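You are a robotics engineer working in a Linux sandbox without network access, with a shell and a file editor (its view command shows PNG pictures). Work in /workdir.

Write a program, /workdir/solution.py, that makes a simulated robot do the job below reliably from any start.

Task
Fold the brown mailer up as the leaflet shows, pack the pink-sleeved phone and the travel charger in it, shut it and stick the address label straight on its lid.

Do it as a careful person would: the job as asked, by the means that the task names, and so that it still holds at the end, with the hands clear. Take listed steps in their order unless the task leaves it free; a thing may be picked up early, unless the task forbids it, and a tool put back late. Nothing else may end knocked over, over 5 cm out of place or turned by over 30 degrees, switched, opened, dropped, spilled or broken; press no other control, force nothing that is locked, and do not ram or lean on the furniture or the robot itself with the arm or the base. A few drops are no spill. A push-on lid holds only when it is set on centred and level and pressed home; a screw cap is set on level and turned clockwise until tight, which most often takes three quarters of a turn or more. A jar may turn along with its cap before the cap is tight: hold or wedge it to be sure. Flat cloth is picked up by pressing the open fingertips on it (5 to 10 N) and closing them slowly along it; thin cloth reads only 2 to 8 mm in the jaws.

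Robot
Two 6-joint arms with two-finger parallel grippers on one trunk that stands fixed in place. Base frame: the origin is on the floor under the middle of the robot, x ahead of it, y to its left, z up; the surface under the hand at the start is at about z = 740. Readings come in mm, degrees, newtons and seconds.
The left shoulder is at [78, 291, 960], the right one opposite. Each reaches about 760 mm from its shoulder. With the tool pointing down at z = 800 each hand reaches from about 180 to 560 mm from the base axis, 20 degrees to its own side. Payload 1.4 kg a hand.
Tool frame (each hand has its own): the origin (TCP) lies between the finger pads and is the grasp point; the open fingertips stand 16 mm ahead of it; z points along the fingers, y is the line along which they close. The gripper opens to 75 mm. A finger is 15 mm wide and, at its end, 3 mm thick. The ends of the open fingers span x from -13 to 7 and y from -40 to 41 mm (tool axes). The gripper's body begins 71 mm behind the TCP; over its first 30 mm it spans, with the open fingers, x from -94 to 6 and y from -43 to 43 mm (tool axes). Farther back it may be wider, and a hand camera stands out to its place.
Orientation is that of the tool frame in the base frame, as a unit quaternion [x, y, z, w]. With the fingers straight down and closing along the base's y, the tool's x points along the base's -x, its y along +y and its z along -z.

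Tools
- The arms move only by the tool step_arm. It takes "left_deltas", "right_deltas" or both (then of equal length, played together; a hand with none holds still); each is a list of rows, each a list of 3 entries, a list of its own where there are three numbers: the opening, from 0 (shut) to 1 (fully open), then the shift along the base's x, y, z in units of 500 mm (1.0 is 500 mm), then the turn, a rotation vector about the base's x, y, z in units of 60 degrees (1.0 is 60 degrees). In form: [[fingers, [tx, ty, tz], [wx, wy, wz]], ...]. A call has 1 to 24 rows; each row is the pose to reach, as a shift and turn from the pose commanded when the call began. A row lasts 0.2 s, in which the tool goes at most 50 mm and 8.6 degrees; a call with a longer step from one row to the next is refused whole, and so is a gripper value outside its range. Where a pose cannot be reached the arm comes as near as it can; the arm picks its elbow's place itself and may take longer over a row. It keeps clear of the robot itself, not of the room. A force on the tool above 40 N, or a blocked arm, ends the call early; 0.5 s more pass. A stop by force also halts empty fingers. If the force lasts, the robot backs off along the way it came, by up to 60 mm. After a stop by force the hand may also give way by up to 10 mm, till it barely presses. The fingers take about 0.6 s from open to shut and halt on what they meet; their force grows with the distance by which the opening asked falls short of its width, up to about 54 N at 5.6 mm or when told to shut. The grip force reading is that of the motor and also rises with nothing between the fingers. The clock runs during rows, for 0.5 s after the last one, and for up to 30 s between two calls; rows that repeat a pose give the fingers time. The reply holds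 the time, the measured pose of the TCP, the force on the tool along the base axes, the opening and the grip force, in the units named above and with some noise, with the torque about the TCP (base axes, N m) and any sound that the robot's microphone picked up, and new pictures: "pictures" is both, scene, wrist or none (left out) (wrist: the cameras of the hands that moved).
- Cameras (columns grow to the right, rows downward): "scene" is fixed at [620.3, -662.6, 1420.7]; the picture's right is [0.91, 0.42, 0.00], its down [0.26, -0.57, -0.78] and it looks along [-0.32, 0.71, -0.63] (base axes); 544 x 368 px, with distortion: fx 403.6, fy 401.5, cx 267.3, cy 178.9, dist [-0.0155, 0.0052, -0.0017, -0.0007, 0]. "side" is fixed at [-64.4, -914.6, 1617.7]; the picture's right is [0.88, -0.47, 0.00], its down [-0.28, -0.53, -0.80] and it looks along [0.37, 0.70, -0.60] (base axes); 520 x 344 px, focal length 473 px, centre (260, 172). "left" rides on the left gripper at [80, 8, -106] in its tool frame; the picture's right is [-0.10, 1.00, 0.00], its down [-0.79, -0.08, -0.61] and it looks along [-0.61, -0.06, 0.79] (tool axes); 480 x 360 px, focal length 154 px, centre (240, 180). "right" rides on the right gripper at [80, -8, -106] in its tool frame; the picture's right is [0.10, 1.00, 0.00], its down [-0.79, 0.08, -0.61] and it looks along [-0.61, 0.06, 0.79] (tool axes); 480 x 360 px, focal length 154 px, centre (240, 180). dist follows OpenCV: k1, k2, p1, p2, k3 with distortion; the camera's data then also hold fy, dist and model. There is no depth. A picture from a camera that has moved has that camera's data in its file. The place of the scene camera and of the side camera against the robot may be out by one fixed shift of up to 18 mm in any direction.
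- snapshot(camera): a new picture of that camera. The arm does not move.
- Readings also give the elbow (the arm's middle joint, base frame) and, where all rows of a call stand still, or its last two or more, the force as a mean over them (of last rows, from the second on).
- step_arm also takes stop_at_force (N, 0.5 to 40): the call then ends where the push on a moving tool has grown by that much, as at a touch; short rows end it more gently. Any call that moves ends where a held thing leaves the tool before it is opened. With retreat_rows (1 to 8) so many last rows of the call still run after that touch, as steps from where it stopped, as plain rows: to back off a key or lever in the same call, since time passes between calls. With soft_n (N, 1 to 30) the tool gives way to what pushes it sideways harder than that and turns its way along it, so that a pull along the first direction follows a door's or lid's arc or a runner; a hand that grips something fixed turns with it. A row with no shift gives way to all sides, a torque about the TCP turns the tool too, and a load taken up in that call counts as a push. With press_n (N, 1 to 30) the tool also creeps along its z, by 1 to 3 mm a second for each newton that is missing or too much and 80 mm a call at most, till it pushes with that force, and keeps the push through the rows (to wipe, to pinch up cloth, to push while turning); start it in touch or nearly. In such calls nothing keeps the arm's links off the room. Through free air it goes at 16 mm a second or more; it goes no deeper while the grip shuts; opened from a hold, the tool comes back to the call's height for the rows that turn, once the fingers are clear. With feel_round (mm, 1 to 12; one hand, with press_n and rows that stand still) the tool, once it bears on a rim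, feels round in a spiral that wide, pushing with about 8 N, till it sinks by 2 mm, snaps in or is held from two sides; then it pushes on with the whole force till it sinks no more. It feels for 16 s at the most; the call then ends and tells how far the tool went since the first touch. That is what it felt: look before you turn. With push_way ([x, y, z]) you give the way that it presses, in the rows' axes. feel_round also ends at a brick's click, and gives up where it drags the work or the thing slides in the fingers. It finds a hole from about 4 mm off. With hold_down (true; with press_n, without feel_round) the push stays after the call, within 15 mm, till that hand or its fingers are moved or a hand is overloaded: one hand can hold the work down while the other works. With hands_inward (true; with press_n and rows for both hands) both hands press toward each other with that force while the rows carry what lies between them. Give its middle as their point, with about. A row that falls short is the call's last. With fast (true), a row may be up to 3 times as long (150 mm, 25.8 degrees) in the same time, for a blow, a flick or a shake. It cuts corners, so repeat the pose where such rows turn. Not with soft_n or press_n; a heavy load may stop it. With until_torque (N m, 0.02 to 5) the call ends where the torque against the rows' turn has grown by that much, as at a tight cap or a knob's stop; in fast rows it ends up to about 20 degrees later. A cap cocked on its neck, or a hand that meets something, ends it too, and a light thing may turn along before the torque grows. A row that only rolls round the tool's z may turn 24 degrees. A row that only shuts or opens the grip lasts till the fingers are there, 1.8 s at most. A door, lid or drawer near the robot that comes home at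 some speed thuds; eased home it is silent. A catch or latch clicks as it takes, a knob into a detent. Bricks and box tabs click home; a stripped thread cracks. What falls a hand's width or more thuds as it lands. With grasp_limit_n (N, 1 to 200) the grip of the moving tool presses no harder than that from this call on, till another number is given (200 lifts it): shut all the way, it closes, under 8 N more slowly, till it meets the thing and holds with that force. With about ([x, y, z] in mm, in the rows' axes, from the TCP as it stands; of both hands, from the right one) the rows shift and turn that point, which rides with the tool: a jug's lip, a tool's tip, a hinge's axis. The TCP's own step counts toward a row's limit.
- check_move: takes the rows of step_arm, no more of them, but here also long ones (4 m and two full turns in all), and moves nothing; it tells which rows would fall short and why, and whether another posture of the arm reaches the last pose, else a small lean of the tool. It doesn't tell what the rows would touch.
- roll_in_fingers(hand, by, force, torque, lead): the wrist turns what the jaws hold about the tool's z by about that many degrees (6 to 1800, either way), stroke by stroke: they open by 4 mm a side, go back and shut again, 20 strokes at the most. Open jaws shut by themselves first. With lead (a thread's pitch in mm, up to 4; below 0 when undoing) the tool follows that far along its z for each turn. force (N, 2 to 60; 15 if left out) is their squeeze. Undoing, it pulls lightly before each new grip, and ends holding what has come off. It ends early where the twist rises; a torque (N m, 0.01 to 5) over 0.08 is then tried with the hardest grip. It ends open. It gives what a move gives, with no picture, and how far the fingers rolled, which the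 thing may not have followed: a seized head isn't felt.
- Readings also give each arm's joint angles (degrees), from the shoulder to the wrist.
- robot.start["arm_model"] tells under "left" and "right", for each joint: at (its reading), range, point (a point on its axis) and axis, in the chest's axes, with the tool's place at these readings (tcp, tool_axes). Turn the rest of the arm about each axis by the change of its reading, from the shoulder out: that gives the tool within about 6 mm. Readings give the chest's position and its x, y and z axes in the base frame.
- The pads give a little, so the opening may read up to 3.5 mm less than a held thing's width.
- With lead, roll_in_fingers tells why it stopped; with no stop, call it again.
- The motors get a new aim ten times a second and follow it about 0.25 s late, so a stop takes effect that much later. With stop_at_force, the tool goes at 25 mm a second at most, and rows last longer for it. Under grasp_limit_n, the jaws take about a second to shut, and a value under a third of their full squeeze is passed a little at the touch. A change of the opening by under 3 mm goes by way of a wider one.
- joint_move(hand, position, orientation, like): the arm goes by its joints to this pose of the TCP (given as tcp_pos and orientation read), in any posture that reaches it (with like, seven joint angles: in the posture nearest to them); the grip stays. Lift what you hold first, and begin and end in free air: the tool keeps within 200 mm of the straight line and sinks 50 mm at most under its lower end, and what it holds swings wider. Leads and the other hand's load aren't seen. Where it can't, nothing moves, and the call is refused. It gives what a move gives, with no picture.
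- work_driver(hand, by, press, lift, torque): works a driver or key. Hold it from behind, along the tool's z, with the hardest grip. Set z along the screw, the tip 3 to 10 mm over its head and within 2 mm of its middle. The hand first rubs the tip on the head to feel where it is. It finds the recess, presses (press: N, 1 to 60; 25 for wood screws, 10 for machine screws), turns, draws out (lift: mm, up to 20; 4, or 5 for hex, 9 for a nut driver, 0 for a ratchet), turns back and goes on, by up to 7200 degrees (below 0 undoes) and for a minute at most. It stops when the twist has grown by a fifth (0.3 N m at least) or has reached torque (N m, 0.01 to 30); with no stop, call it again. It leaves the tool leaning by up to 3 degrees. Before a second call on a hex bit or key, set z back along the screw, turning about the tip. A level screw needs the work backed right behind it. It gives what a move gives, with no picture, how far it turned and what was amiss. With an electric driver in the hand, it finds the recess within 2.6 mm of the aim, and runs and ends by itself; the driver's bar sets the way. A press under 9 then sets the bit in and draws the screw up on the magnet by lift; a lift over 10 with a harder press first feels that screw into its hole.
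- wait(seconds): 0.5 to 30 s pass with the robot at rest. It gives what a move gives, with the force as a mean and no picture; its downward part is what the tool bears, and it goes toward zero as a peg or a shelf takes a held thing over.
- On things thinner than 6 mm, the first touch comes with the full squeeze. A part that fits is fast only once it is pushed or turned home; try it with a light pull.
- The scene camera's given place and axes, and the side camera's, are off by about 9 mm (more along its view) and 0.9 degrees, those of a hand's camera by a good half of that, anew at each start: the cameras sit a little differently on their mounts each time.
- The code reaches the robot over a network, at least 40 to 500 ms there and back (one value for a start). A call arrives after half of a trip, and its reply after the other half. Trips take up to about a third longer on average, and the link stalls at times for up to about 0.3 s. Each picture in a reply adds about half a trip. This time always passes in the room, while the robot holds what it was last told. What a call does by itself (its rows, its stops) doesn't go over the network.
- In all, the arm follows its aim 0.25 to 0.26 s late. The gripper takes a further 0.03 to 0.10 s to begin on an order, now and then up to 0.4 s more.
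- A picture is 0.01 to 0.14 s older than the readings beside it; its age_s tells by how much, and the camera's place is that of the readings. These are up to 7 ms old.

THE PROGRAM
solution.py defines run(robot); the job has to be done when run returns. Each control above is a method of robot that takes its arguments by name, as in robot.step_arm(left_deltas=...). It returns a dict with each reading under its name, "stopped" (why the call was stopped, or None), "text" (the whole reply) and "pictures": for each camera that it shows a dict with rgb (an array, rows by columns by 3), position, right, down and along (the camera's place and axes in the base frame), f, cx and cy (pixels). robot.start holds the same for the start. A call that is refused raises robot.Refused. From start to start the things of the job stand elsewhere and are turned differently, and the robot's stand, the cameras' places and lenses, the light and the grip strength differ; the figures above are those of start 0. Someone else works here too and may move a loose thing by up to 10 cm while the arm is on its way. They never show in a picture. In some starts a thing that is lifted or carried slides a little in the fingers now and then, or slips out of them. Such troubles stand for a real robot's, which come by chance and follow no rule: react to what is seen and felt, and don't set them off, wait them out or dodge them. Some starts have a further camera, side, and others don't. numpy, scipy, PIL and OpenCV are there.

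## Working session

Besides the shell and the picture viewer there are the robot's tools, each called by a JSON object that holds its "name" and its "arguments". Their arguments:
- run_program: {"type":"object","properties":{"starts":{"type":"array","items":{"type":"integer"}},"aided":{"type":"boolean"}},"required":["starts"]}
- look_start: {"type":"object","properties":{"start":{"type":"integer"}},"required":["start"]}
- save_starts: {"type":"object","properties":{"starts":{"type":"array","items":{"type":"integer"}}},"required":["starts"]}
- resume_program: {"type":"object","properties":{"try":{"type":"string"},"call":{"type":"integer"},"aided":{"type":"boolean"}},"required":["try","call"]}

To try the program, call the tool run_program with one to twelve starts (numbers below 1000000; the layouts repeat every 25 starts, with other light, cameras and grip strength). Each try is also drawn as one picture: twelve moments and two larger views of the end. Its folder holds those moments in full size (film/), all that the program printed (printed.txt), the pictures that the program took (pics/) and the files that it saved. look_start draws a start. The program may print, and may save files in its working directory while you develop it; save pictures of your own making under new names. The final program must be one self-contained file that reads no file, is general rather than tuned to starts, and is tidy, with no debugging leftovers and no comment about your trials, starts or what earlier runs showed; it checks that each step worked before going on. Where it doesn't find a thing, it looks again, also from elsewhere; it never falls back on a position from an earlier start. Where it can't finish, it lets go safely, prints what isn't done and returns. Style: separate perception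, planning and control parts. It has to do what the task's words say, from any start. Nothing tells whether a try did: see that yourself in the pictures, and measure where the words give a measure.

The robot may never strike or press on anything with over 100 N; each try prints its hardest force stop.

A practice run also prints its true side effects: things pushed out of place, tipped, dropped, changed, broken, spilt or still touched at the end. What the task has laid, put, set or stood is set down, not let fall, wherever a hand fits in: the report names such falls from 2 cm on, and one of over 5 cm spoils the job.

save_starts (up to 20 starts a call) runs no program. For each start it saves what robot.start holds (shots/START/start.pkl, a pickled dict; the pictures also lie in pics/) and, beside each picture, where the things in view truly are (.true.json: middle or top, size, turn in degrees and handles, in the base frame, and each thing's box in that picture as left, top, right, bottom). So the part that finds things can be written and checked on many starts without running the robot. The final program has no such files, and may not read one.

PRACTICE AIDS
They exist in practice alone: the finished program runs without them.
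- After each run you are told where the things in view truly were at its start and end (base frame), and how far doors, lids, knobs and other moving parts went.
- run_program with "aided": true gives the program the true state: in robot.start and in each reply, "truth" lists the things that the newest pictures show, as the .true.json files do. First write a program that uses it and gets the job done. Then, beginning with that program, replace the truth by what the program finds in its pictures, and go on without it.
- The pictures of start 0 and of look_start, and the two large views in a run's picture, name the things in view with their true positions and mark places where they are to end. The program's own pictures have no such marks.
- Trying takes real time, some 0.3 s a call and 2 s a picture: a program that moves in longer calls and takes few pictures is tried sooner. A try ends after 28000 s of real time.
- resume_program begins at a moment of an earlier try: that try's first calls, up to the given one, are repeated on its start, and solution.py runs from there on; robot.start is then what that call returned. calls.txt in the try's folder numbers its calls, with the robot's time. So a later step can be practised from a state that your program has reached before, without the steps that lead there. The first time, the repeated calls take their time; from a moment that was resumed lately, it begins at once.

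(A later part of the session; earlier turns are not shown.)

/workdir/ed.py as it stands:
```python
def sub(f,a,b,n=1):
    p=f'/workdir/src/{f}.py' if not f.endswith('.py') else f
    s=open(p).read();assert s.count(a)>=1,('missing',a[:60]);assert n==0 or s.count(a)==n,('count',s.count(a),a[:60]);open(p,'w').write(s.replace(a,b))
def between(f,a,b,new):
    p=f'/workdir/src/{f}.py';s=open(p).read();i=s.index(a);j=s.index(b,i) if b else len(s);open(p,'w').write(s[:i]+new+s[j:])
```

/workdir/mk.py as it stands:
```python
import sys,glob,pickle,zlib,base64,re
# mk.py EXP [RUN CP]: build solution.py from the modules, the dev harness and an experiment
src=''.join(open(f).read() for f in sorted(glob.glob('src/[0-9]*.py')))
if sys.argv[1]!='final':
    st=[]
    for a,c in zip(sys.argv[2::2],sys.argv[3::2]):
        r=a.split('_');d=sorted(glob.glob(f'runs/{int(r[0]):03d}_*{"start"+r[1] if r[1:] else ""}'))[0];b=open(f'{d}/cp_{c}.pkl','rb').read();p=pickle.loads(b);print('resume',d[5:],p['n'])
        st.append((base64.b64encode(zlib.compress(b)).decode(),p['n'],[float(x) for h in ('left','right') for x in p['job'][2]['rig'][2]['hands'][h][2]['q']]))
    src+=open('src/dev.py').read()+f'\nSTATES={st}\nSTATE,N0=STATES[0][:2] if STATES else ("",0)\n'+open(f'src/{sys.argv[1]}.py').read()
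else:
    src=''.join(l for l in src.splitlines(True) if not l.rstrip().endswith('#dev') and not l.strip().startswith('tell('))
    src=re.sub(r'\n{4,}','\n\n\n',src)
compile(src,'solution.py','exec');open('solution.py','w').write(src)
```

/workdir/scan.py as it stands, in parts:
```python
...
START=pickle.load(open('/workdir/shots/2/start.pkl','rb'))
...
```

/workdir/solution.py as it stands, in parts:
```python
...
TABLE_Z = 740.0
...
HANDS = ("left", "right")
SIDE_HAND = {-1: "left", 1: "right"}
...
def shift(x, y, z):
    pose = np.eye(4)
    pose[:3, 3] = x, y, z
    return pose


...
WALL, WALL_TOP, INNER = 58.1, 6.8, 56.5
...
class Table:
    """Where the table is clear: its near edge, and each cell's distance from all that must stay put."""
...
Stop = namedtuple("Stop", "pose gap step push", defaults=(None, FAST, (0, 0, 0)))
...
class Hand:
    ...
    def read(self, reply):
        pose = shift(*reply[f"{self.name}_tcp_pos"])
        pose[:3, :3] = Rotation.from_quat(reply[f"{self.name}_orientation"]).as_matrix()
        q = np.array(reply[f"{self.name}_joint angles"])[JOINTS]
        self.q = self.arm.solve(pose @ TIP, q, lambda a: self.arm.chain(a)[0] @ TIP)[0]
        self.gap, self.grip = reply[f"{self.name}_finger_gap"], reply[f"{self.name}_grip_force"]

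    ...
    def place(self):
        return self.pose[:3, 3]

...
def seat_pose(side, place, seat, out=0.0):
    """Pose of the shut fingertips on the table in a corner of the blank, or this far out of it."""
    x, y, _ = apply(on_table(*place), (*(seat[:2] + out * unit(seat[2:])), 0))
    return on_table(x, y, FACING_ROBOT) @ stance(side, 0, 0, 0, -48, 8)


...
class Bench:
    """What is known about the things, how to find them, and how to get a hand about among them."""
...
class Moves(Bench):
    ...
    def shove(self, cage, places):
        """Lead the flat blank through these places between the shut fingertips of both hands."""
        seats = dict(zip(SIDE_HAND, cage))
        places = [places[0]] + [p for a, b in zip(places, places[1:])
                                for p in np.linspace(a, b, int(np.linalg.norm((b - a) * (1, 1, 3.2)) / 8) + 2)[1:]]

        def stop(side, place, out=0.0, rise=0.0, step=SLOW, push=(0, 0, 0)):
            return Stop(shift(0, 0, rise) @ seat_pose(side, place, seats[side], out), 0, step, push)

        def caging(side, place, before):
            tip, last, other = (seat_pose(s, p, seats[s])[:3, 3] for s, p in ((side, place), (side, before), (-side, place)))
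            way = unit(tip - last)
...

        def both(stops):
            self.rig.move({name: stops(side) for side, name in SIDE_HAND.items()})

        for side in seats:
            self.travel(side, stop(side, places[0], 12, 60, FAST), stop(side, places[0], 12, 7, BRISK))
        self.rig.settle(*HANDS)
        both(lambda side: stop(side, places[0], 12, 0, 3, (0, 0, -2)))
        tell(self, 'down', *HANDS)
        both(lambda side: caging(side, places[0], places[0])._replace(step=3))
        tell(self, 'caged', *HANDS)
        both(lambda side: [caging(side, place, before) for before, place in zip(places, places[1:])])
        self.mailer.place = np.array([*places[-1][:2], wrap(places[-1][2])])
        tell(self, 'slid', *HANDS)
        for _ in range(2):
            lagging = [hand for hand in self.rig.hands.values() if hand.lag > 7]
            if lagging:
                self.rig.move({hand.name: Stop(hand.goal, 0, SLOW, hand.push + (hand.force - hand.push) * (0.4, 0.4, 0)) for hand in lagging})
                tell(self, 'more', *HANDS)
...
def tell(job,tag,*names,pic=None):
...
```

```bash
cd /workdir && grep -n "trying\|stopped\|could not" runs/081_start11/log.txt | cut -c1-220; grep -n -B8 -A6 "not in the fingers" runs/081_start11/log.txt | cut -c1-200; grep -n -B6 -A3 "stopped in" runs/081_start11/log.txt | cut -c1-200 | head -30; sed -n 11,40p runs/081_start9/log.txt | cut -c1-170;  sed -n 11,60p runs/081_start12/log.txt | cut -c1-220 | grep -v "again\|^grip\|^low\|^set"
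```

```text
162:trying again: the charger is not in the fingers
202:  #455 step_arm stopped in row 6 (right hand): the force on the tool passed its limit at 40 N (the readings are from after the stop); the commanded pose is now the measured one
203:trying again: stopped in row 6 (right hand): the force on the tool passed its limit at 40 N (the readings are from after the stop); the commanded pose is now the measured one
154-grip l[-443.2 185.4 4.3] e[1.4 -1.9 -1.7] F[-0.3 -0.2 0.7] g56 | 403,21,741 -64 t0 
155-low l[-2.4 -2.1 14.3] e[-2.4 -1.1 -4.7] F[0. -0.1 1.5] g56 | 
156-set l[-4. -2.9 7.1] e[-4. -1.9 -1.9] F[0.3 0.1 -1.6] g56 | 
157-   again phone [-3.   2.7  0.5] 80 1.0 1.0
158-FIT#364 [404.7 23.5 -64.6] in402 sh0.87 fo0.62 d[ 1.7 2.5 -0.6] lwt=90(85) liw=90(94) rwt=90(84) riw=90(95)
159-   packed phone [-2.8 -2.3  3. ] 0.5177890694700409
160-   again charger [-1.1  2.   0.4] 80 1.0 1.0
161-grip l[-364.8 244.8 0.4] e[-1.3 -9.3 -7.6] F[-0. 0.2 2.8] g0 | 
162:trying again: the charger is not in the fingers
163-   found charger [ 411.3  429.6 -130.9] 80 1.61
164-   again charger [0.5 1.7 0.7] 79 0.99 0.99
165-grip l[-364.3 178.9 4.8] e[0.9 -2.6 -3.2] F[-0.3 0.1 1.3] g37 | 
166-low l[-1.6 -1. 36.2] e[-1.6 -0. -1.8] F[-0. -0.2 0.7] g37 | 
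167-set l[-3.4 -1.9 24.6] e[-3.4 -0.9 -3.4] F[-0.1 -0.3 -0.7] g37 | 
168-   again charger [-1.3 -0.8 -0.5] 80 1.0 1.0
196-both l[-19.3 -40. 109. ] e[-1.3 2.8 -1.8] F[-0.4 1.4 -2.6] g0 r[4.6 32.1 89.3] e[0.6 -0.9 -0.4] F[0.1 -2. -1.5] g0 | 
197-bent l[-20.3 -37.9 97.9] e[-2.3 -0.1 -1.3] F[-0.1 4.2 -0.9] g0 r[3.3 28.9 89. ] e[-0.7 -2. 1. ] F[-0. -3.7 -4.9] g0 | lid=49 tf=110
198-in56 l[-19.8 -41. 89.3] e[-1.8 2.6 3.3] F[0.2 3.5 -1.6] g0 r[3.6 26.3 86.1] e[-0.4 -0.9 2. ] F[-0.1 -2.8 -5.3] g0 | lid=55
199-in63 l[-20.3 -45.4 74.4] e[-2.3 0.8 0.8] F[0.2 4.3 -1.3] g0 r[3.1 23. 81.1] e[-0.9 -1.4 0.7] F[0.4 -2.6 -4.8] g0 | lid=63
200-in68 l[-20. -45.7 66.9] e[-2. 1.3 2.3] F[0.3 4.2 -0.6] g0 r[3.2 21.8 78.8] e[-0.8 -1. 1.2] F[0.2 -2.1 -5.3] g0 | lid=67
201-off l[-26.9 -83.8 84.9] e[-2.8 -0.5 -0.8] F[-0.3 -0.7 0.2] g0 r[3.3 21.3 78.2] e[-0.7 -1.5 0.7] F[0.1 -2. -5.2] g0 | lwt=85 llw=90 bw=90 fw=88 lid=68 tf=101 row=90 rwt=84 riw=95 rbe=90 rlw=92
202:  #455 step_arm stopped in row 6 (right hand): the force on the tool passed its limit at 40 N (the readings are from after the stop); the commanded pose is now the measured one
203:trying again: stopped in row 6 (right hand): the force on the tool passed its limit at 40 N (the readings are from after the stop); the commanded pose is now the measured one
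204-FIT#467 [407.1 21.6 -89.2] in583 sh0.96 fo0.87 d[ 2.1 1.6 -0.2] l=88(93) tf=88(86) lfe=84(90) lwt=90(85) liw=90(94) rfe=84(90) rbe=85(90) rwt=90(84) riw=90(95)
205-CP 7 467
206-== lay the label on the lid t=1129
== fold up the front wall t=158
   slide 32 (array([-152.,   63.,   -1.,    1.]), array([152., -63.,   1.,  -1.])) 5 5 [[385.   47.5 -80. ]]
   again phone [ 1.8 -0.9 -0.4] 80 1.0 1.0
grip l[-197.1 211.7 5.1] e[0.2 -2.6 -0.9] F[0. 0.1 0.4] g56 | 350,92,741 -68 t0 
low l[-256.5 181.9 12.2] e[-0.1 -4.3 -3.8] F[-0.2 -0.2 2. ] g56 | 
set l[-257.2 180.5 4.9] e[-0.8 -5.6 -1.1] F[0.2 0.4 -1.1] g56 | 
   again phone [-4.2  1.2 -0.1] 77 0.96 0.96
down l[-161.7 68.1 -0.4] e[-1.2 -3.4 -0.4] F[-0.1 0.1 -1.9] g0 r[161.4 -74. -0.1] e[1. -2.5 -0.1] F[-0. 0.1 -2.6] g0 | 
caged l[-150.8 62.7 -0.3] e[1.2 -0.3 -0.3] F[1.1 -0.6 -1.4] g0 r[157.8 -74.2 0.2] e[ 5.8 -11.2 0.2] F[-2.5 1.9 -3.7] g0 | 
slid l[-147.2 67.7 -0.4] e[4.8 4.7 -0.4] F[0.5 0.9 -1.2] g0 r[149.8 -63.6 0.2] e[-2.2 -0.6 0.2] F[-2.2 0.9 -2.3] g0 | 392,48,742 -81 t0 
FIT#70 [388.9 47.3 -80.9] in448 sh0.97 fo0.68 d[-3.1 -0.7 0.1]
edge r[124.8 -81.6 3.3] e[0.2 -0.8 0.8] F[-7.4 0.5 -2.9] g45 | 392,48,741 -81 t0 
lifted r[116.3 -81.6 32.7] e[0.4 -0.8 -0.5] F[-6.3 -0.1 -1.6] g45 | rfe=33
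in r[111.6 -87.5 37.4] e[-0.9 -1. 1.2] F[-1.8 0.8 -0.2] g23 | rfe=48
pinch r[119.5 -86.7 30.8] e[0.3 -0.2 0.2] F[-1.5 0.3 -2.3] g2 | 
crank r[119.8 -59.8 44.8] e[0.6 -0.5 1.6] F[-0.3 0.2 -0.2] g2 | rfe=50 fw=42
round 29/31 ff 4.3 lag 2 r[ 46.2 -107.4 19.3] e[2.5 -1.5 -1. ] F[-2.3 4.7 1.6] g0 | rfe=10 fw=33
round 44/47 ff 4.5 lag 3 r[46. -98. 31.1] e[2.8 -1.7 -2.3] F[-0.7 3.9 2.9] g0 | fw=47
round 57/52 ff 4.9 lag -5 r[45.7 -87.3 39. ] e[2.7 5.3 2.2] F[-0.7 3.4 2.8] g0 | fw=61
round 47/40 ff 5.0 lag -7 r[40.2 -90.9 25.6] e[0.9 6.7 3.5] F[-1.1 2.1 1.6] g0 | 393,48,741 -81 t0 fw=52
round 65/65 ff 4.1 lag -0 r[41. -78.6 36.5] e[2.3 1. -1.4] F[0.3 2.7 3. ] g0 | fw=67
round 76/83 ff 4.1 lag 4 r[46.6 -70.7 39.7] e[6.7 -3.2 -6.5] F[0.6 2.6 2.9] g0 | 397,46,741 -78 t0 fw=71
round 88/94 ff 4.8 lag 3 r[48. -61.9 42.8] e[7.1 -3.3 -7.4] F[0.2 3.7 2.3] g0 | 399,46,741 -78 t0 fw=80
round 104/106 ff 5.6 lag 0 r[47.8 -49.6 45.6] e[5.7 -2. -6.7] F[0.6 3.8 1.5] g0 | fw=93
round 113/116 ff 5.9 lag 1 r[47.3 -42.4 45.3] e[5.2 -4. -6. ] F[0.2 4.6 -1.2] g0 | fw=101
round 117/125 ff 6.3 lag 2 r[49.2 -40.6 37.4] e[ 7.8 -10.2 -11. ] F[-0.5 5.4 -2.2] g0 | 399,46,742 -78 t0 fw=106
round 123/129 ff 7.5 lag 1 r[49.3 -36.9 35.4] e[ 8.2 -10.2 -11.6] F[-0. 6. -3.1] g0 | 399,46,742 -78 t1 fw=112 row=-2 rwt=2
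round 123/135 ff 8.7 lag -1 r[52.9 -40.6 24. ] e[12.2 -19. -20.2] F[0.5 6. -2.6] g0 | fw=114
trying again: the finger left its way round the crease
FIT#113 [422.7 36.1 -65.9] in433 sh0.87 fo0.63 d[-1.3 1.1 0.1] fw=63(62) rfe=19(11)
== fold up the front wall t=167
   slide 32 (array([105. , 119. ,   1. ,   0.3]), array([-152.,  -63.,   -1.,   -1.])) 8 18 [[456.8 -50.3  18.5]]
down l[120.4 127.2 -2. ] e[4.1 4.2 -2. ] F[-0.2 -0.1 -2.1] g0 r[-163.2 -73. 1.1] e[-2.7 -1.6 1.1] F[0.4 -0.1 -2.6] g0 | 
caged l[109.4 120.6 -1.9] e[4.4 1.6 -1.9] F[-1.9 -1.2 -2.5] g0 r[-146.7 -63.7 1.3] e[5.3 -0.7 1.3] F[0.7 0.6 -2.3] g0 | 508,-54,742 87 t0 
slid l[97.2 115.6 -1.3] e[-7.8 -3.4 -1.3] F[0.8 -1.8 -2.2] g0 r[-139.1 -57.2 2.3] e[12.9 5.8 2.3] F[-0.2 0.9 -1.6] g0 | 479,-59,741 25 t0 
more l[100.9 112.3 -0.5] e[-4.1 -6.7 -0.5] F[0.7 -1.2 -1.5] g0 r[-143.2 -57.7 1.9] e[8.8 5.3 1.9] F[-0.2 0.6 -1.8] g0 | 481,-61,742 24 t0 
more l[101.1 112.9 -1.2] e[-3.9 -6.1 -1.2] F[0.8 -0.8 -1.4] g0 r[-143.7 -57.9 1.7] e[8.3 5.1 1.7] F[-0.4 0.3 -1.6] g0 | 
FIT#90 [470.9 -55.7 24.6] in449 sh0.98 fo0.69 d[-9.1 5.3 0.6]
   slide 32 (array([-87.5, 224. ,  -0.8,   0.6]), array([   0., -109.,    0.,   -1.])) 10 12 [[397.7 -25.7 -61. ]]
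down l[-100.1 238.9 -2.1] e[-3. 7.7 -2.1] F[0.1 -0.2 -0.5] g0 r[ -1.6 -122.7 0.4] e[-1.6 -1.7 0.4] F[0.2 0.2 -2.3] g0 | 480,-61,742 24 t0 
caged l[-88.3 222.7 -1.1] e[-0.8 -1.3 -1.1] F[0.6 -0.9 0.1] g0 r[ -0.3 -107.1 0.1] e[-0.3 1.9 0.1] F[-0.9 1.3 -1.4] g0 | 483,-61,742 24 t0 
slid l[-86.2 209.6 1.7] e[ 1.3 -14.4 1.7] F[1.5 0.8 -1.9] g0 r[ -0.2 -104.4 -0.5] e[-0.2 4.6 -0.5] F[-1.5 0.6 -0.6] g0 | 374,9,742 -31 t0 
more l[-81.5 215.4 2.1] e[6. -8.6 2.1] F[0.9 0.9 -1.9] g0 r[ -1.4 -104.3 -0.4] e[-1.4 4.7 -0.4] F[-1.2 0.6 -0.7] g0 | 373,10,742 -31 t0 
more l[-79. 219.6 1.9] e[8.5 -4.4 1.9] F[0.4 0.9 -1.7] g0 r[ -1.8 -104.2 -0.4] e[-1.8 4.8 -0.4] F[-1.1 0.7 -0.8] g0 | 
FIT#106 [399. -28.4 -54.5] in36 sh0.43 fo0.06 d[ 26. -38.4 -23.5]
   found mailer scene [364.   16.4 -30.7] 182
FIT#111 [363.1 15.4 -30.5] in442 sh1.00 fo0.70 d[-9.9 5.4 0.5]
   slide 32 (array([-105. ,  119. ,   -1. ,    0.3]), array([152., -63.,   1.,  -1.])) 6 6 [[400. -10. -80.]]
down l[-125. 121.9 -2.5] e[-8.7 -1. -2.5] F[0. 0.2 0.7] g0 r[159.4 -74. -0.5] e[-1.1 -2.5 -0.5] F[0.1 0.1 -2.4] g0 | 
caged l[-106.8 115.1 -1.1] e[-1.8 -3.9 -1.1] F[0.9 -0. 0.1] g0 r[148.2 -63.7 0.1] e[-3.8 -0.7 0.1] F[-0.8 0.8 -2.2] g0 | 373,11,741 -32 t0 
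slid l[-95.9 111.7 1.2] e[9.1 -7.3 1.2] F[0.7 1.4 -1.8] g0 r[147.2 -62.6 -0.8] e[-4.8 0.4 -0.8] F[-0.9 -0.4 -1.3] g0 | 395,-11,741 -47 t0 
more l[-96.5 113.8 1. ] e[8.5 -5.2 1. ] F[0.3 1.6 -2.1] g0 r[147.2 -62.7 -0.8] e[-4.8 0.3 -0.8] F[-0.9 -0.4 -1.3] g0 | 395,-11,742 -47 t0 
more l[-96.7 115.5 1.7] e[8.3 -3.5 1.7] F[-0. 1.8 -2.1] g0 r[147.1 -62.8 -0.8] e[-4.9 0.2 -0.8] F[-0.8 -0.4 -1.2] g0 | 
FIT#146 [408.5 7.6 -75.7] in30 sh0.34 fo0.05 d[ 12.5 17.6 -28.7]
   found mailer scene [386.5  -4.  -47.1] 209
FIT#149 [386.2 -5.1 -46.9] in492 sh0.99 fo0.75 d[-9.8 4.9 0.1]
   slide 32 (array([-152.,   63.,   -1.,    1.]), array([152., -63.,   1.,  -1.])) 5 5 [[400. -10. -80.]]
down l[-163.7 70.5 -2.4] e[-3.2 -1. -2.4] F[-0.4 0. 1.1] g0 r[159.5 -75.5 -0.6] e[-1. -4. -0.6] F[-0.1 0.3 -1.7] g0 | 396,-10,742 -47 t0 
caged l[-147.6 64. -1.5] e[4.4 1. -1.5] F[0.4 -0.5 -0.2] g0 r[149. -69.2 -0.3] e[-3. -6.2 -0.3] F[-1. 1.5 -2.7] g0 | 396,-11,742 -47 t0 
slid l[-145.8 69.1 -1.6] e[6.2 6.1 -1.6] F[0.2 0.1 -0.1] g0 r[150.8 -63.1 -1. ] e[-1.2 -0.1 -1. ] F[-1.8 -0.5 -1.6] g0 | 414,-17,742 -81 t0 
more l[-145.2 71.1 -1.4] e[6.8 8.1 -1.4] F[-0.3 -0.3 -0.2] g0 r[148.6 -65.2 -1. ] e[-3.4 -2.2 -1. ] F[-1.4 -0.4 -1.2] g0 | 413,-15,742 -82 t0 
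more l[-147.4 69.7 -1.7] e[4.6 6.7 -1.7] F[-0.5 -0.6 -0.5] g0 r[148. -65.3 -0.9] e[-4. -2.3 -0.9] F[-1.2 -0.4 -1.1] g0 | 413,-15,742 -81 t0 
FIT#164 [402.3 -9.3 -81. ] in433 sh0.99 fo0.66 d[-9.7 5.7 -0. ]
edge r[124.1 -81. 2.5] e[-0.4 -0.3 -0. ] F[-7. 0.2 -2.8] g44 | 412,-14,741 -81 t0 
lifted r[115.3 -81.4 32.8] e[-0.5 -0.6 -0.4] F[-6.3 0. -2.4] g44 | rfe=35
```

```bash
cd /workdir && python3 - <<'EOF'
from ed import *
sub('55_moves','''        seats = dict(zip(SIDE_HAND, cage))
''','''        seats, level = dict(zip(SIDE_HAND, cage)), dict.fromkeys(SIDE_HAND, 0.0)
''')
sub('55_moves','return Stop(shift(0, 0, rise) @ seat_pose(','return Stop(shift(0, 0, level[side] + rise) @ seat_pose(')
sub('55_moves','''        tell(self, 'down', *HANDS)
''','''        tell(self, 'down', *HANDS)
        level.update({side: np.clip(self.rig[name].place[2] - TABLE_Z, -4, 0) for side, name in SIDE_HAND.items()})
''')
EOF
python3 mk.py x31 && python3 -c "
import ast;ast.parse(open('/workdir/solution.py').read())"
```

```text
(no output)
```

{"name": "run_program", "arguments": {"starts": [0,6,12,7,39,40,42,43,44,47,45,33], "aided": true}}

```text
start 0: the program ran to its end; ended at 1177 s after 524 calls; force stops 0; side effects: none; picture: runs/082_start0/film.png
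truly, at the start (base frame, mm): brown mailer middle [465.0, 80.0, 741.0], turned 96.0 degrees; pink-sleeved phone middle [312.0, 358.0, 748.0], turned 101.0 degrees; brown mailer inside top [461.0, 80.0, 743.0], turned 96.0 degrees; travel charger middle [215.0, 243.0, 749.0], turned 48.0 degrees; address label middle [313.0, -327.0, 815.0], turned -85.0 degrees; brown mailer left lid wing middle [308.0, -46.0, 741.0], turned to 0.0 degrees (shut 90.0, open 0.0); brown mailer tuck flap middle [217.0, 53.0, 741.0], turned to -0.0 degrees (shut 90.0, open 0.0); brown mailer lid middle [297.0, 62.0, 741.0], turned to -0.0 degrees (shut 90.0, open 0.0); brown mailer left back ear middle [395.0, -48.0, 741.0], turned to 0.0 degrees (shut 90.0, open 0.0); brown mailer back wall middle [380.0, 71.0, 741.0], turned to -0.0 degrees (shut 90.0, open 0.0); brown mailer right lid wing middle [284.0, 170.0, 741.0], turned to 0.0 degrees (shut 90.0, open 0.0); brown mailer right back ear middle [369.0, 190.0, 741.0], turned to 0.0 degrees (shut 90.0, open 0.0); brown mailer left outer wall middle [479.0, -46.0, 741.0], turned to -0.0 degrees (shut 90.0, open 0.0); brown mailer left wall top middle [483.0, -79.0, 741.0], turned to 0.0 degrees (shut 90.0, open 0.0); brown mailer left inner wall middle [486.0, -110.0, 741.0], turned to 0.0 degrees (shut 90.0, open 0.0); brown mailer right outer wall middle [452.0, 207.0, 741.0], turned to -0.0 degrees (shut 90.0, open 0.0)
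truly, at the end (base frame, mm): brown mailer middle [396.0, 20.0, 741.0], turned -88.0 degrees; pink-sleeved phone middle [393.0, 25.0, 751.0], turned 92.0 degrees; brown mailer inside top [400.0, 21.0, 743.0], turned -88.0 degrees; address label middle [402.0, 1.0, 799.0], turned -87.0 degrees; brown mailer right wall top middle [400.0, -75.0, 800.0], turned to 84.0 degrees (shut 90.0, open 0.0); brown mailer left wall top middle [392.0, 115.0, 800.0], turned to 84.0 degrees (shut 90.0, open 0.0); brown mailer right front ear middle [368.0, -76.0, 770.0], turned to 89.5 degrees (shut 90.0, open 0.0); brown mailer right outer wall middle [400.0, -78.0, 771.0], turned to 89.5 degrees (shut 90.0, open 0.0); label feeder middle [356.0, -323.0, 777.0], turned -85.0 degrees; brown mailer left outer wall middle [392.0, 119.0, 771.0], turned to 89.5 degrees (shut 90.0, open 0.0); brown mailer left front ear middle [360.0, 114.0, 770.0], turned to 89.5 degrees (shut 90.0, open 0.0); brown mailer right inner wall middle [400.0, -71.0, 772.0], turned to 95.2 degrees (shut 90.0, open 0.0); brown mailer right lid wing middle [400.0, -66.0, 776.0], turned to 91.5 degrees (shut 90.0, open 0.0); brown mailer left inner wall middle [392.0, 112.0, 772.0], turned to 95.3 degrees (shut 90.0, open 0.0); brown mailer left lid wing middle [392.0, 107.0, 776.0], turned to 90.1 degrees (shut 90.0, open 0.0); brown mailer left back ear middle [423.0, 117.0, 769.0], turned to 89.5 degrees (shut 90.0, open 0.0)
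truly, parts that move: brown mailer left lid wing turns from 90 (shut) to 0 (open) degrees: 0 at the start, 0 to 172 on the way, 90.1 at the end; brown mailer tuck flap turns from 90 (shut) to 0 (open) degrees: -0 at the start, -2 to 115.8 on the way, 88.5 at the end; brown mailer lid turns from 90 (shut) to 0 (open) degrees: -0 at the start, -3.1 to 91.3 on the way, 91.1 at the end; brown mailer left back ear turns from 90 (shut) to 0 (open) degrees: 0 at the start, -31.2 to 172 on the way, 89.5 at the end; brown mailer back wall turns from 90 (shut) to 0 (open) degrees: -0 at the start, -0.1 to 150 on the way, 91.3 at the end; brown mailer right lid wing turns from 90 (shut) to 0 (open) degrees: 0 at the start, -8.5 to 172 on the way, 91.5 at the end; brown mailer right back ear turns from 90 (shut) to 0 (open) degrees: 0 at the start, -32.2 to 172 on the way, 89.5 at the end; brown mailer left outer wall turns from 90 (shut) to 0 (open) degrees: -0 at the start, -0.2 to 90.5 on the way, 89.5 at the end
calls 524 real 1218

start 6: the program ran to its end; ended at 1218 s after 499 calls; force stops 0; side effects: none; picture: runs/082_start6/film.png
truly, at the start (base frame, mm): brown mailer middle [521.0, -64.0, 741.0], turned 38.0 degrees; pink-sleeved phone middle [535.0, 202.0, 748.0], turned 153.0 degrees; brown mailer inside top [518.0, -61.0, 743.0], turned 38.0 degrees; travel charger middle [451.0, 310.0, 749.0], turned 8.0 degrees; address label middle [435.0, -446.0, 815.0], turned -85.0 degrees; brown mailer left inner wall middle [369.0, -181.0, 741.0], turned to 0.0 degrees (shut 90.0, open 0.0); brown mailer left wall top middle [394.0, -162.0, 741.0], turned to 0.0 degrees (shut 90.0, open 0.0); brown mailer left outer wall middle [419.0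, -142.0, 741.0], turned to -0.0 degrees (shut 90.0, open 0.0); brown mailer left front ear middle [477.0, -204.0, 741.0], turned to -0.0 degrees (shut 90.0, open 0.0); brown mailer left back ear middle [374.0, -70.0, 741.0], turned to 0.0 degrees (shut 90.0, open 0.0); brown mailer left lid wing middle [331.0, 5.0, 741.0], turned to 0.0 degrees (shut 90.0, open 0.0); brown mailer front wall middle [573.0, -132.0, 741.0], turned to 0.0 degrees (shut 90.0, open 0.0); label feeder middle [478.0, -443.0, 777.0], turned -85.0 degrees; brown mailer back wall middle [468.0, 4.0, 741.0], turned to -0.0 degrees (shut 90.0, open 0.0); brown mailer lid middle [417.0, 70.0, 741.0], turned to -0.0 degrees (shut 90.0, open 0.0); brown mailer right front ear middle [667.0, -58.0, 741.0], turned to -0.0 degrees (shut 90.0, open 0.0)
truly, at the end (base frame, mm): brown mailer middle [399.0, 19.0, 741.0], turned -64.0 degrees; pink-sleeved phone middle [403.0, 16.0, 751.0], turned 115.0 degrees; brown mailer inside top [402.0, 21.0, 743.0], turned -64.0 degrees; travel charger middle [397.0, 16.0, 769.0], turned -65.0 degrees; address label middle [402.0, -2.0, 799.0], turned -64.0 degrees; brown mailer left wall top middle [357.0, 105.0, 800.0], turned to 83.5 degrees (shut 90.0, open 0.0); brown mailer left back ear middle [385.0, 118.0, 769.0], turned to 89.5 degrees (shut 90.0, open 0.0); brown mailer left outer wall middle [355.0, 108.0, 771.0], turned to 89.6 degrees (shut 90.0, open 0.0); brown mailer left inner wall middle [358.0, 101.0, 772.0], turned to 95.8 degrees (shut 90.0, open 0.0); brown mailer left lid wing middle [361.0, 97.0, 776.0], turned to 91.4 degrees (shut 90.0, open 0.0); brown mailer right front ear middle [412.0, -80.0, 770.0], turned to 89.5 degrees (shut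 90.0, open 0.0); brown mailer right wall top middle [441.0, -66.0, 800.0], turned to 84.1 degrees (shut 90.0, open 0.0); brown mailer left front ear middle [328.0, 90.0, 770.0], turned to 89.5 degrees (shut 90.0, open 0.0); brown mailer right outer wall middle [442.0, -69.0, 771.0], turned to 89.5 degrees (shut 90.0, open 0.0); brown mailer right lid wing middle [437.0, -58.0, 776.0], turned to 91.1 degrees (shut 90.0, open 0.0); brown mailer right inner wall middle [439.0, -63.0, 772.0], turned to 95.2 degrees (shut 90.0, open 0.0)
truly, parts that move: brown mailer left inner wall turns from 90 (shut) to 0 (open) degrees: 0 at the start, 0 to 110.8 on the way, 95.8 at the end; brown mailer left wall top turns from 90 (shut) to 0 (open) degrees: 0 at the start, 0 to 98.7 on the way, 83.5 at the end; brown mailer left outer wall turns from 90 (shut) to 0 (open) degrees: -0 at the start, -0.2 to 90.5 on the way, 89.6 at the end; brown mailer left front ear turns from 90 (shut) to 0 (open) degrees: -0 at the start, -69.3 to 171.7 on the way, 89.5 at the end; brown mailer left back ear turns from 90 (shut) to 0 (open) degrees: 0 at the start, -43.3 to 172 on the way, 89.5 at the end; brown mailer left lid wing turns from 90 (shut) to 0 (open) degrees: 0 at the start, -6.1 to 172 on the way, 91.4 at the end; brown mailer front wall turns from 90 (shut) to 0 (open) degrees: 0 at the start, 0 to 158.6 on the way, 89 at the end; brown mailer back wall turns from 90 (shut) to 0 (open) degrees: -0 at the start, -0 to 152.9 on the way, 91.3 at the end
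calls 499 real 1200

start 12: the program ran to its end; ended at 1368 s after 563 calls; force stops 0; side effects: none; picture: runs/082_start12/film.png
truly, at the start (base frame, mm): brown mailer middle [508.0, -56.0, 741.0], turned 87.0 degrees; pink-sleeved phone middle [363.0, 241.0, 748.0], turned 168.0 degrees; brown mailer inside top [504.0, -56.0, 743.0], turned 87.0 degrees; travel charger middle [424.0, 139.0, 749.0], turned 139.0 degrees; address label middle [352.0, -476.0, 815.0], turned -102.0 degrees; brown mailer left lid wing middle [333.0, -156.0, 741.0], turned to 0.0 degrees (shut 90.0, open 0.0); brown mailer left back ear middle [419.0, -172.0, 741.0], turned to 0.0 degrees (shut 90.0, open 0.0); brown mailer lid middle [339.0, -48.0, 741.0], turned to -0.0 degrees (shut 90.0, open 0.0); brown mailer right lid wing middle [343.0, 60.0, 741.0], turned to 0.0 degrees (shut 90.0, open 0.0); brown mailer back wall middle [423.0, -52.0, 741.0], turned to -0.0 degrees (shut 90.0, open 0.0); brown mailer left outer wall middle [502.0, -183.0, 741.0], turned to -0.0 degrees (shut 90.0, open 0.0); brown mailer left wall top middle [501.0, -216.0, 741.0], turned to 0.0 degrees (shut 90.0, open 0.0); brown mailer left inner wall middle [499.0, -247.0, 741.0], turned to 0.0 degrees (shut 90.0, open 0.0); brown mailer tuck flap middle [259.0, -44.0, 741.0], turned to -0.0 degrees (shut 90.0, open 0.0); brown mailer right back ear middle [430.0, 68.0, 741.0], turned to 0.0 degrees (shut 90.0, open 0.0); brown mailer right wall top middle [516.0, 104.0, 741.0], turned to 0.0 degrees (shut 90.0, open 0.0)
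truly, at the end (base frame, mm): brown mailer middle [408.0, 14.0, 741.0], turned -88.0 degrees; pink-sleeved phone middle [405.0, 19.0, 751.0], turned 92.0 degrees; brown mailer inside top [412.0, 14.0, 743.0], turned -88.0 degrees; travel charger middle [405.0, 18.0, 769.0], turned 92.0 degrees; address label middle [405.0, -8.0, 799.0], turned -88.0 degrees; brown mailer left wall top middle [404.0, 109.0, 800.0], turned to 84.2 degrees (shut 90.0, open 0.0); brown mailer right wall top middle [411.0, -82.0, 800.0], turned to 84.0 degrees (shut 90.0, open 0.0); brown mailer right front ear middle [379.0, -83.0, 770.0], turned to 89.5 degrees (shut 90.0, open 0.0); brown mailer left outer wall middle [404.0, 112.0, 771.0], turned to 89.5 degrees (shut 90.0, open 0.0); brown mailer right outer wall middle [411.0, -85.0, 771.0], turned to 89.5 degrees (shut 90.0, open 0.0); brown mailer left front ear middle [372.0, 107.0, 770.0], turned to 89.5 degrees (shut 90.0, open 0.0); brown mailer left inner wall middle [404.0, 105.0, 772.0], turned to 95.1 degrees (shut 90.0, open 0.0); brown mailer right inner wall middle [411.0, -78.0, 772.0], turned to 95.3 degrees (shut 90.0, open 0.0); brown mailer left lid wing middle [405.0, 100.0, 776.0], turned to 91.4 degrees (shut 90.0, open 0.0); brown mailer right lid wing middle [411.0, -73.0, 776.0], turned to 92.0 degrees (shut 90.0, open 0.0); brown mailer left back ear middle [435.0, 110.0, 769.0], turned to 89.5 degrees (shut 90.0, open 0.0)
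truly, parts that move: brown mailer left lid wing turns from 90 (shut) to 0 (open) degrees: 0 at the start, -0.1 to 172 on the way, 91.4 at the end; brown mailer left back ear turns from 90 (shut) to 0 (open) degrees: 0 at the start, -37.7 to 172 on the way, 89.5 at the end; brown mailer lid turns from 90 (shut) to 0 (open) degrees: -0 at the start, -1.1 to 92 on the way, 91.1 at the end; brown mailer right lid wing turns from 90 (shut) to 0 (open) degrees: 0 at the start, -2.1 to 172 on the way, 92 at the end; brown mailer back wall turns from 90 (shut) to 0 (open) degrees: -0 at the start, -0 to 151.7 on the way, 91.3 at the end; brown mailer left outer wall turns from 90 (shut) to 0 (open) degrees: -0 at the start, -0.2 to 90.4 on the way, 89.5 at the end; brown mailer left wall top turns from 90 (shut) to 0 (open) degrees: 0 at the start, 0 to 99 on the way, 84.2 at the end; brown mailer left inner wall turns from 90 (shut) to 0 (open) degrees: 0 at the start, -0.1 to 112.2 on the way, 95.1 at the end
calls 563 real 1292

start 7: the program ran to its end; ended at 1569 s after 622 calls; force stops 0; side effects: none; picture: runs/082_start7/film.png
truly, at the start (base frame, mm): brown mailer middle [478.0, 49.0, 741.0], turned 179.0 degrees; pink-sleeved phone middle [341.0, 196.0, 748.0], turned 43.0 degrees; brown mailer inside top [478.0, 45.0, 743.0], turned 179.0 degrees; travel charger middle [361.0, 309.0, 749.0], turned -6.0 degrees; address label middle [248.0, -292.0, 815.0], turned -61.0 degrees; brown mailer right lid wing middle [367.0, -120.0, 741.0], turned to 0.0 degrees (shut 90.0, open 0.0); brown mailer right back ear middle [357.0, -34.0, 741.0], turned to 0.0 degrees (shut 90.0, open 0.0); label feeder middle [286.0, -271.0, 777.0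], turned -61.0 degrees; brown mailer right front ear middle [359.0, 135.0, 741.0], turned to -0.0 degrees (shut 90.0, open 0.0); brown mailer right wall top middle [318.0, 51.0, 741.0], turned to 0.0 degrees (shut 90.0, open 0.0); brown mailer lid middle [475.0, -121.0, 741.0], turned to -0.0 degrees (shut 90.0, open 0.0); brown mailer right inner wall middle [286.0, 51.0, 741.0], turned to 0.0 degrees (shut 90.0, open 0.0); brown mailer right outer wall middle [350.0, 51.0, 741.0], turned to -0.0 degrees (shut 90.0, open 0.0); brown mailer back wall middle [477.0, -37.0, 741.0], turned to -0.0 degrees (shut 90.0, open 0.0); brown mailer tuck flap middle [474.0, -201.0, 741.0], turned to -0.0 degrees (shut 90.0, open 0.0); brown mailer front wall middle [479.0, 134.0, 741.0], turned to 0.0 degrees (shut 90.0, open 0.0)
truly, at the end (base frame, mm): brown mailer middle [412.0, 15.0, 741.0], turned -66.0 degrees; pink-sleeved phone middle [409.0, 18.0, 751.0], turned 114.0 degrees; brown mailer inside top [415.0, 17.0, 743.0], turned -66.0 degrees; travel charger middle [411.0, 16.0, 769.0], turned -66.0 degrees; address label middle [428.0, -6.0, 799.0], turned -67.0 degrees; label feeder middle [286.0, -271.0, 777.0], turned -61.0 degrees; brown mailer left wall top middle [373.0, 102.0, 800.0], turned to 84.0 degrees (shut 90.0, open 0.0); brown mailer left back ear middle [401.0, 114.0, 769.0], turned to 89.5 degrees (shut 90.0, open 0.0); brown mailer right front ear middle [422.0, -85.0, 770.0], turned to 89.5 degrees (shut 90.0, open 0.0); brown mailer right wall top middle [451.0, -72.0, 800.0], turned to 85.6 degrees (shut 90.0, open 0.0); brown mailer left outer wall middle [371.0, 105.0, 771.0], turned to 89.5 degrees (shut 90.0, open 0.0); brown mailer left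 inner wall middle [374.0, 98.0, 772.0], turned to 95.3 degrees (shut 90.0, open 0.0); brown mailer left lid wing middle [376.0, 94.0, 776.0], turned to 91.9 degrees (shut 90.0, open 0.0); brown mailer left front ear middle [343.0, 88.0, 770.0], turned to 89.5 degrees (shut 90.0, open 0.0); brown mailer right outer wall middle [452.0, -75.0, 771.0], turned to 89.5 degrees (shut 90.0, open 0.0); brown mailer right lid wing middle [447.0, -63.0, 776.0], turned to 92.6 degrees (shut 90.0, open 0.0)
truly, parts that move: brown mailer right lid wing turns from 90 (shut) to 0 (open) degrees: 0 at the start, -9.7 to 172 on the way, 92.6 at the end; brown mailer right back ear turns from 90 (shut) to 0 (open) degrees: 0 at the start, -40.1 to 172 on the way, 89.5 at the end; brown mailer right front ear turns from 90 (shut) to 0 (open) degrees: -0 at the start, -70.4 to 171.6 on the way, 89.5 at the end; brown mailer right wall top turns from 90 (shut) to 0 (open) degrees: 0 at the start, -1.3 to 98.7 on the way, 85.6 at the end; brown mailer lid turns from 90 (shut) to 0 (open) degrees: -0 at the start, -3.6 to 92 on the way, 91.1 at the end; brown mailer right inner wall turns from 90 (shut) to 0 (open) degrees: 0 at the start, -1 to 100.3 on the way, 93.7 at the end; brown mailer right outer wall turns from 90 (shut) to 0 (open) degrees: -0 at the start, -3.9 to 90.5 on the way, 89.5 at the end; brown mailer back wall turns from 90 (shut) to 0 (open) degrees: -0 at the start, -0 to 152 on the way, 91.3 at the end
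trying again: the side flap slips off the finger
calls 622 real 1444

start 39: the program ran to its end; ended at 1316 s after 482 calls; force stops 0; side effects: none; picture: runs/082_start39/film.png
truly, at the start (base frame, mm): brown mailer middle [420.0, -90.0, 741.0], turned -86.0 degrees; pink-sleeved phone middle [322.0, 374.0, 748.0], turned -86.0 degrees; brown mailer inside top [424.0, -90.0, 743.0], turned -86.0 degrees; travel charger middle [453.0, 191.0, 749.0], turned -63.0 degrees; address label middle [322.0, -439.0, 815.0], turned -91.0 degrees; brown mailer left inner wall middle [408.0, 101.0, 741.0], turned to 0.0 degrees (shut 90.0, open 0.0); brown mailer left front ear middle [329.0, 24.0, 741.0], turned to -0.0 degrees (shut 90.0, open 0.0); brown mailer left wall top middle [410.0, 69.0, 741.0], turned to 0.0 degrees (shut 90.0, open 0.0); brown mailer left outer wall middle [412.0, 37.0, 741.0], turned to -0.0 degrees (shut 90.0, open 0.0); brown mailer front wall middle [335.0, -96.0, 741.0], turned to 0.0 degrees (shut 90.0, open 0.0); brown mailer right front ear middle [344.0, -215.0, 741.0], turned to -0.0 degrees (shut 90.0, open 0.0); brown mailer left back ear middle [497.0, 35.0, 741.0], turned to 0.0 degrees (shut 90.0, open 0.0); brown mailer right outer wall middle [428.0, -217.0, 741.0], turned to -0.0 degrees (shut 90.0, open 0.0); brown mailer right wall top middle [430.0, -250.0, 741.0], turned to 0.0 degrees (shut 90.0, open 0.0); brown mailer right inner wall middle [432.0, -281.0, 741.0], turned to 0.0 degrees (shut 90.0, open 0.0); brown mailer back wall middle [506.0, -85.0, 741.0], turned to -0.0 degrees (shut 90.0, open 0.0)
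truly, at the end (base frame, mm): brown mailer middle [397.0, 20.0, 741.0], turned -88.0 degrees; pink-sleeved phone middle [394.0, 23.0, 751.0], turned -89.0 degrees; brown mailer inside top [401.0, 20.0, 743.0], turned -88.0 degrees; travel charger middle [390.0, 29.0, 769.0], turned -88.0 degrees; address label middle [395.0, 2.0, 799.0], turned -88.0 degrees; brown mailer left wall top middle [393.0, 115.0, 800.0], turned to 84.3 degrees (shut 90.0, open 0.0); brown mailer right wall top middle [400.0, -75.0, 800.0], turned to 83.7 degrees (shut 90.0, open 0.0); brown mailer right front ear middle [368.0, -76.0, 770.0], turned to 89.5 degrees (shut 90.0, open 0.0); brown mailer left outer wall middle [393.0, 118.0, 771.0], turned to 89.5 degrees (shut 90.0, open 0.0); brown mailer left front ear middle [361.0, 114.0, 770.0], turned to 89.5 degrees (shut 90.0, open 0.0); brown mailer right outer wall middle [400.0, -79.0, 771.0], turned to 89.6 degrees (shut 90.0, open 0.0); brown mailer left inner wall middle [393.0, 111.0, 772.0], turned to 94.9 degrees (shut 90.0, open 0.0); brown mailer left lid wing middle [394.0, 106.0, 776.0], turned to 92.4 degrees (shut 90.0, open 0.0); brown mailer right inner wall middle [400.0, -71.0, 772.0], turned to 95.6 degrees (shut 90.0, open 0.0); brown mailer right lid wing middle [400.0, -66.0, 776.0], turned to 93.9 degrees (shut 90.0, open 0.0); brown mailer left back ear middle [424.0, 116.0, 769.0], turned to 89.5 degrees (shut 90.0, open 0.0)
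truly, parts that move: brown mailer left inner wall turns from 90 (shut) to 0 (open) degrees: 0 at the start, 0 to 110.8 on the way, 94.9 at the end; brown mailer left front ear turns from 90 (shut) to 0 (open) degrees: -0 at the start, -68.4 to 172 on the way, 89.5 at the end; brown mailer left wall top turns from 90 (shut) to 0 (open) degrees: 0 at the start, 0 to 96.9 on the way, 84.3 at the end; brown mailer left outer wall turns from 90 (shut) to 0 (open) degrees: -0 at the start, -0.2 to 90.5 on the way, 89.5 at the end; brown mailer front wall turns from 90 (shut) to 0 (open) degrees: 0 at the start, 0 to 158.2 on the way, 89 at the end; brown mailer right front ear turns from 90 (shut) to 0 (open) degrees: -0 at the start, -68.4 to 171.9 on the way, 89.5 at the end; brown mailer left back ear turns from 90 (shut) to 0 (open) degrees: 0 at the start, -42.1 to 172 on the way, 89.5 at the end; brown mailer right outer wall turns from 90 (shut) to 0 (open) degrees: -0 at the start, -2.5 to 90.5 on the way, 89.6 at the end
calls 482 real 1254

start 40: the program ran to its end; ended at 1164 s after 499 calls; force stops 0; side effects: none; picture: runs/082_start40/film.png
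truly, at the start (base frame, mm): brown mailer middle [425.0, 5.0, 741.0], turned -84.0 degrees; pink-sleeved phone middle [405.0, 371.0, 748.0], turned -124.0 degrees; brown mailer inside top [429.0, 6.0, 743.0], turned -84.0 degrees; travel charger middle [519.0, 326.0, 749.0], turned -158.0 degrees; address label middle [362.0, -275.0, 815.0], turned -114.0 degrees; brown mailer right front ear middle [355.0, -123.0, 741.0], turned to -0.0 degrees (shut 90.0, open 0.0); brown mailer left inner wall middle [403.0, 196.0, 741.0], turned to 0.0 degrees (shut 90.0, open 0.0); brown mailer front wall middle [340.0, -4.0, 741.0], turned to 0.0 degrees (shut 90.0, open 0.0); brown mailer left wall top middle [407.0, 164.0, 741.0], turned to 0.0 degrees (shut 90.0, open 0.0); brown mailer right outer wall middle [439.0, -121.0, 741.0], turned to -0.0 degrees (shut 90.0, open 0.0); brown mailer left front ear middle [328.0, 115.0, 741.0], turned to -0.0 degrees (shut 90.0, open 0.0); brown mailer right wall top middle [443.0, -153.0, 741.0], turned to 0.0 degrees (shut 90.0, open 0.0); brown mailer left outer wall middle [410.0, 132.0, 741.0], turned to -0.0 degrees (shut 90.0, open 0.0); brown mailer right inner wall middle [446.0, -185.0, 741.0], turned to 0.0 degrees (shut 90.0, open 0.0); label feeder middle [401.0, -293.0, 777.0], turned -114.0 degrees; brown mailer left back ear middle [495.0, 134.0, 741.0], turned to 0.0 degrees (shut 90.0, open 0.0)
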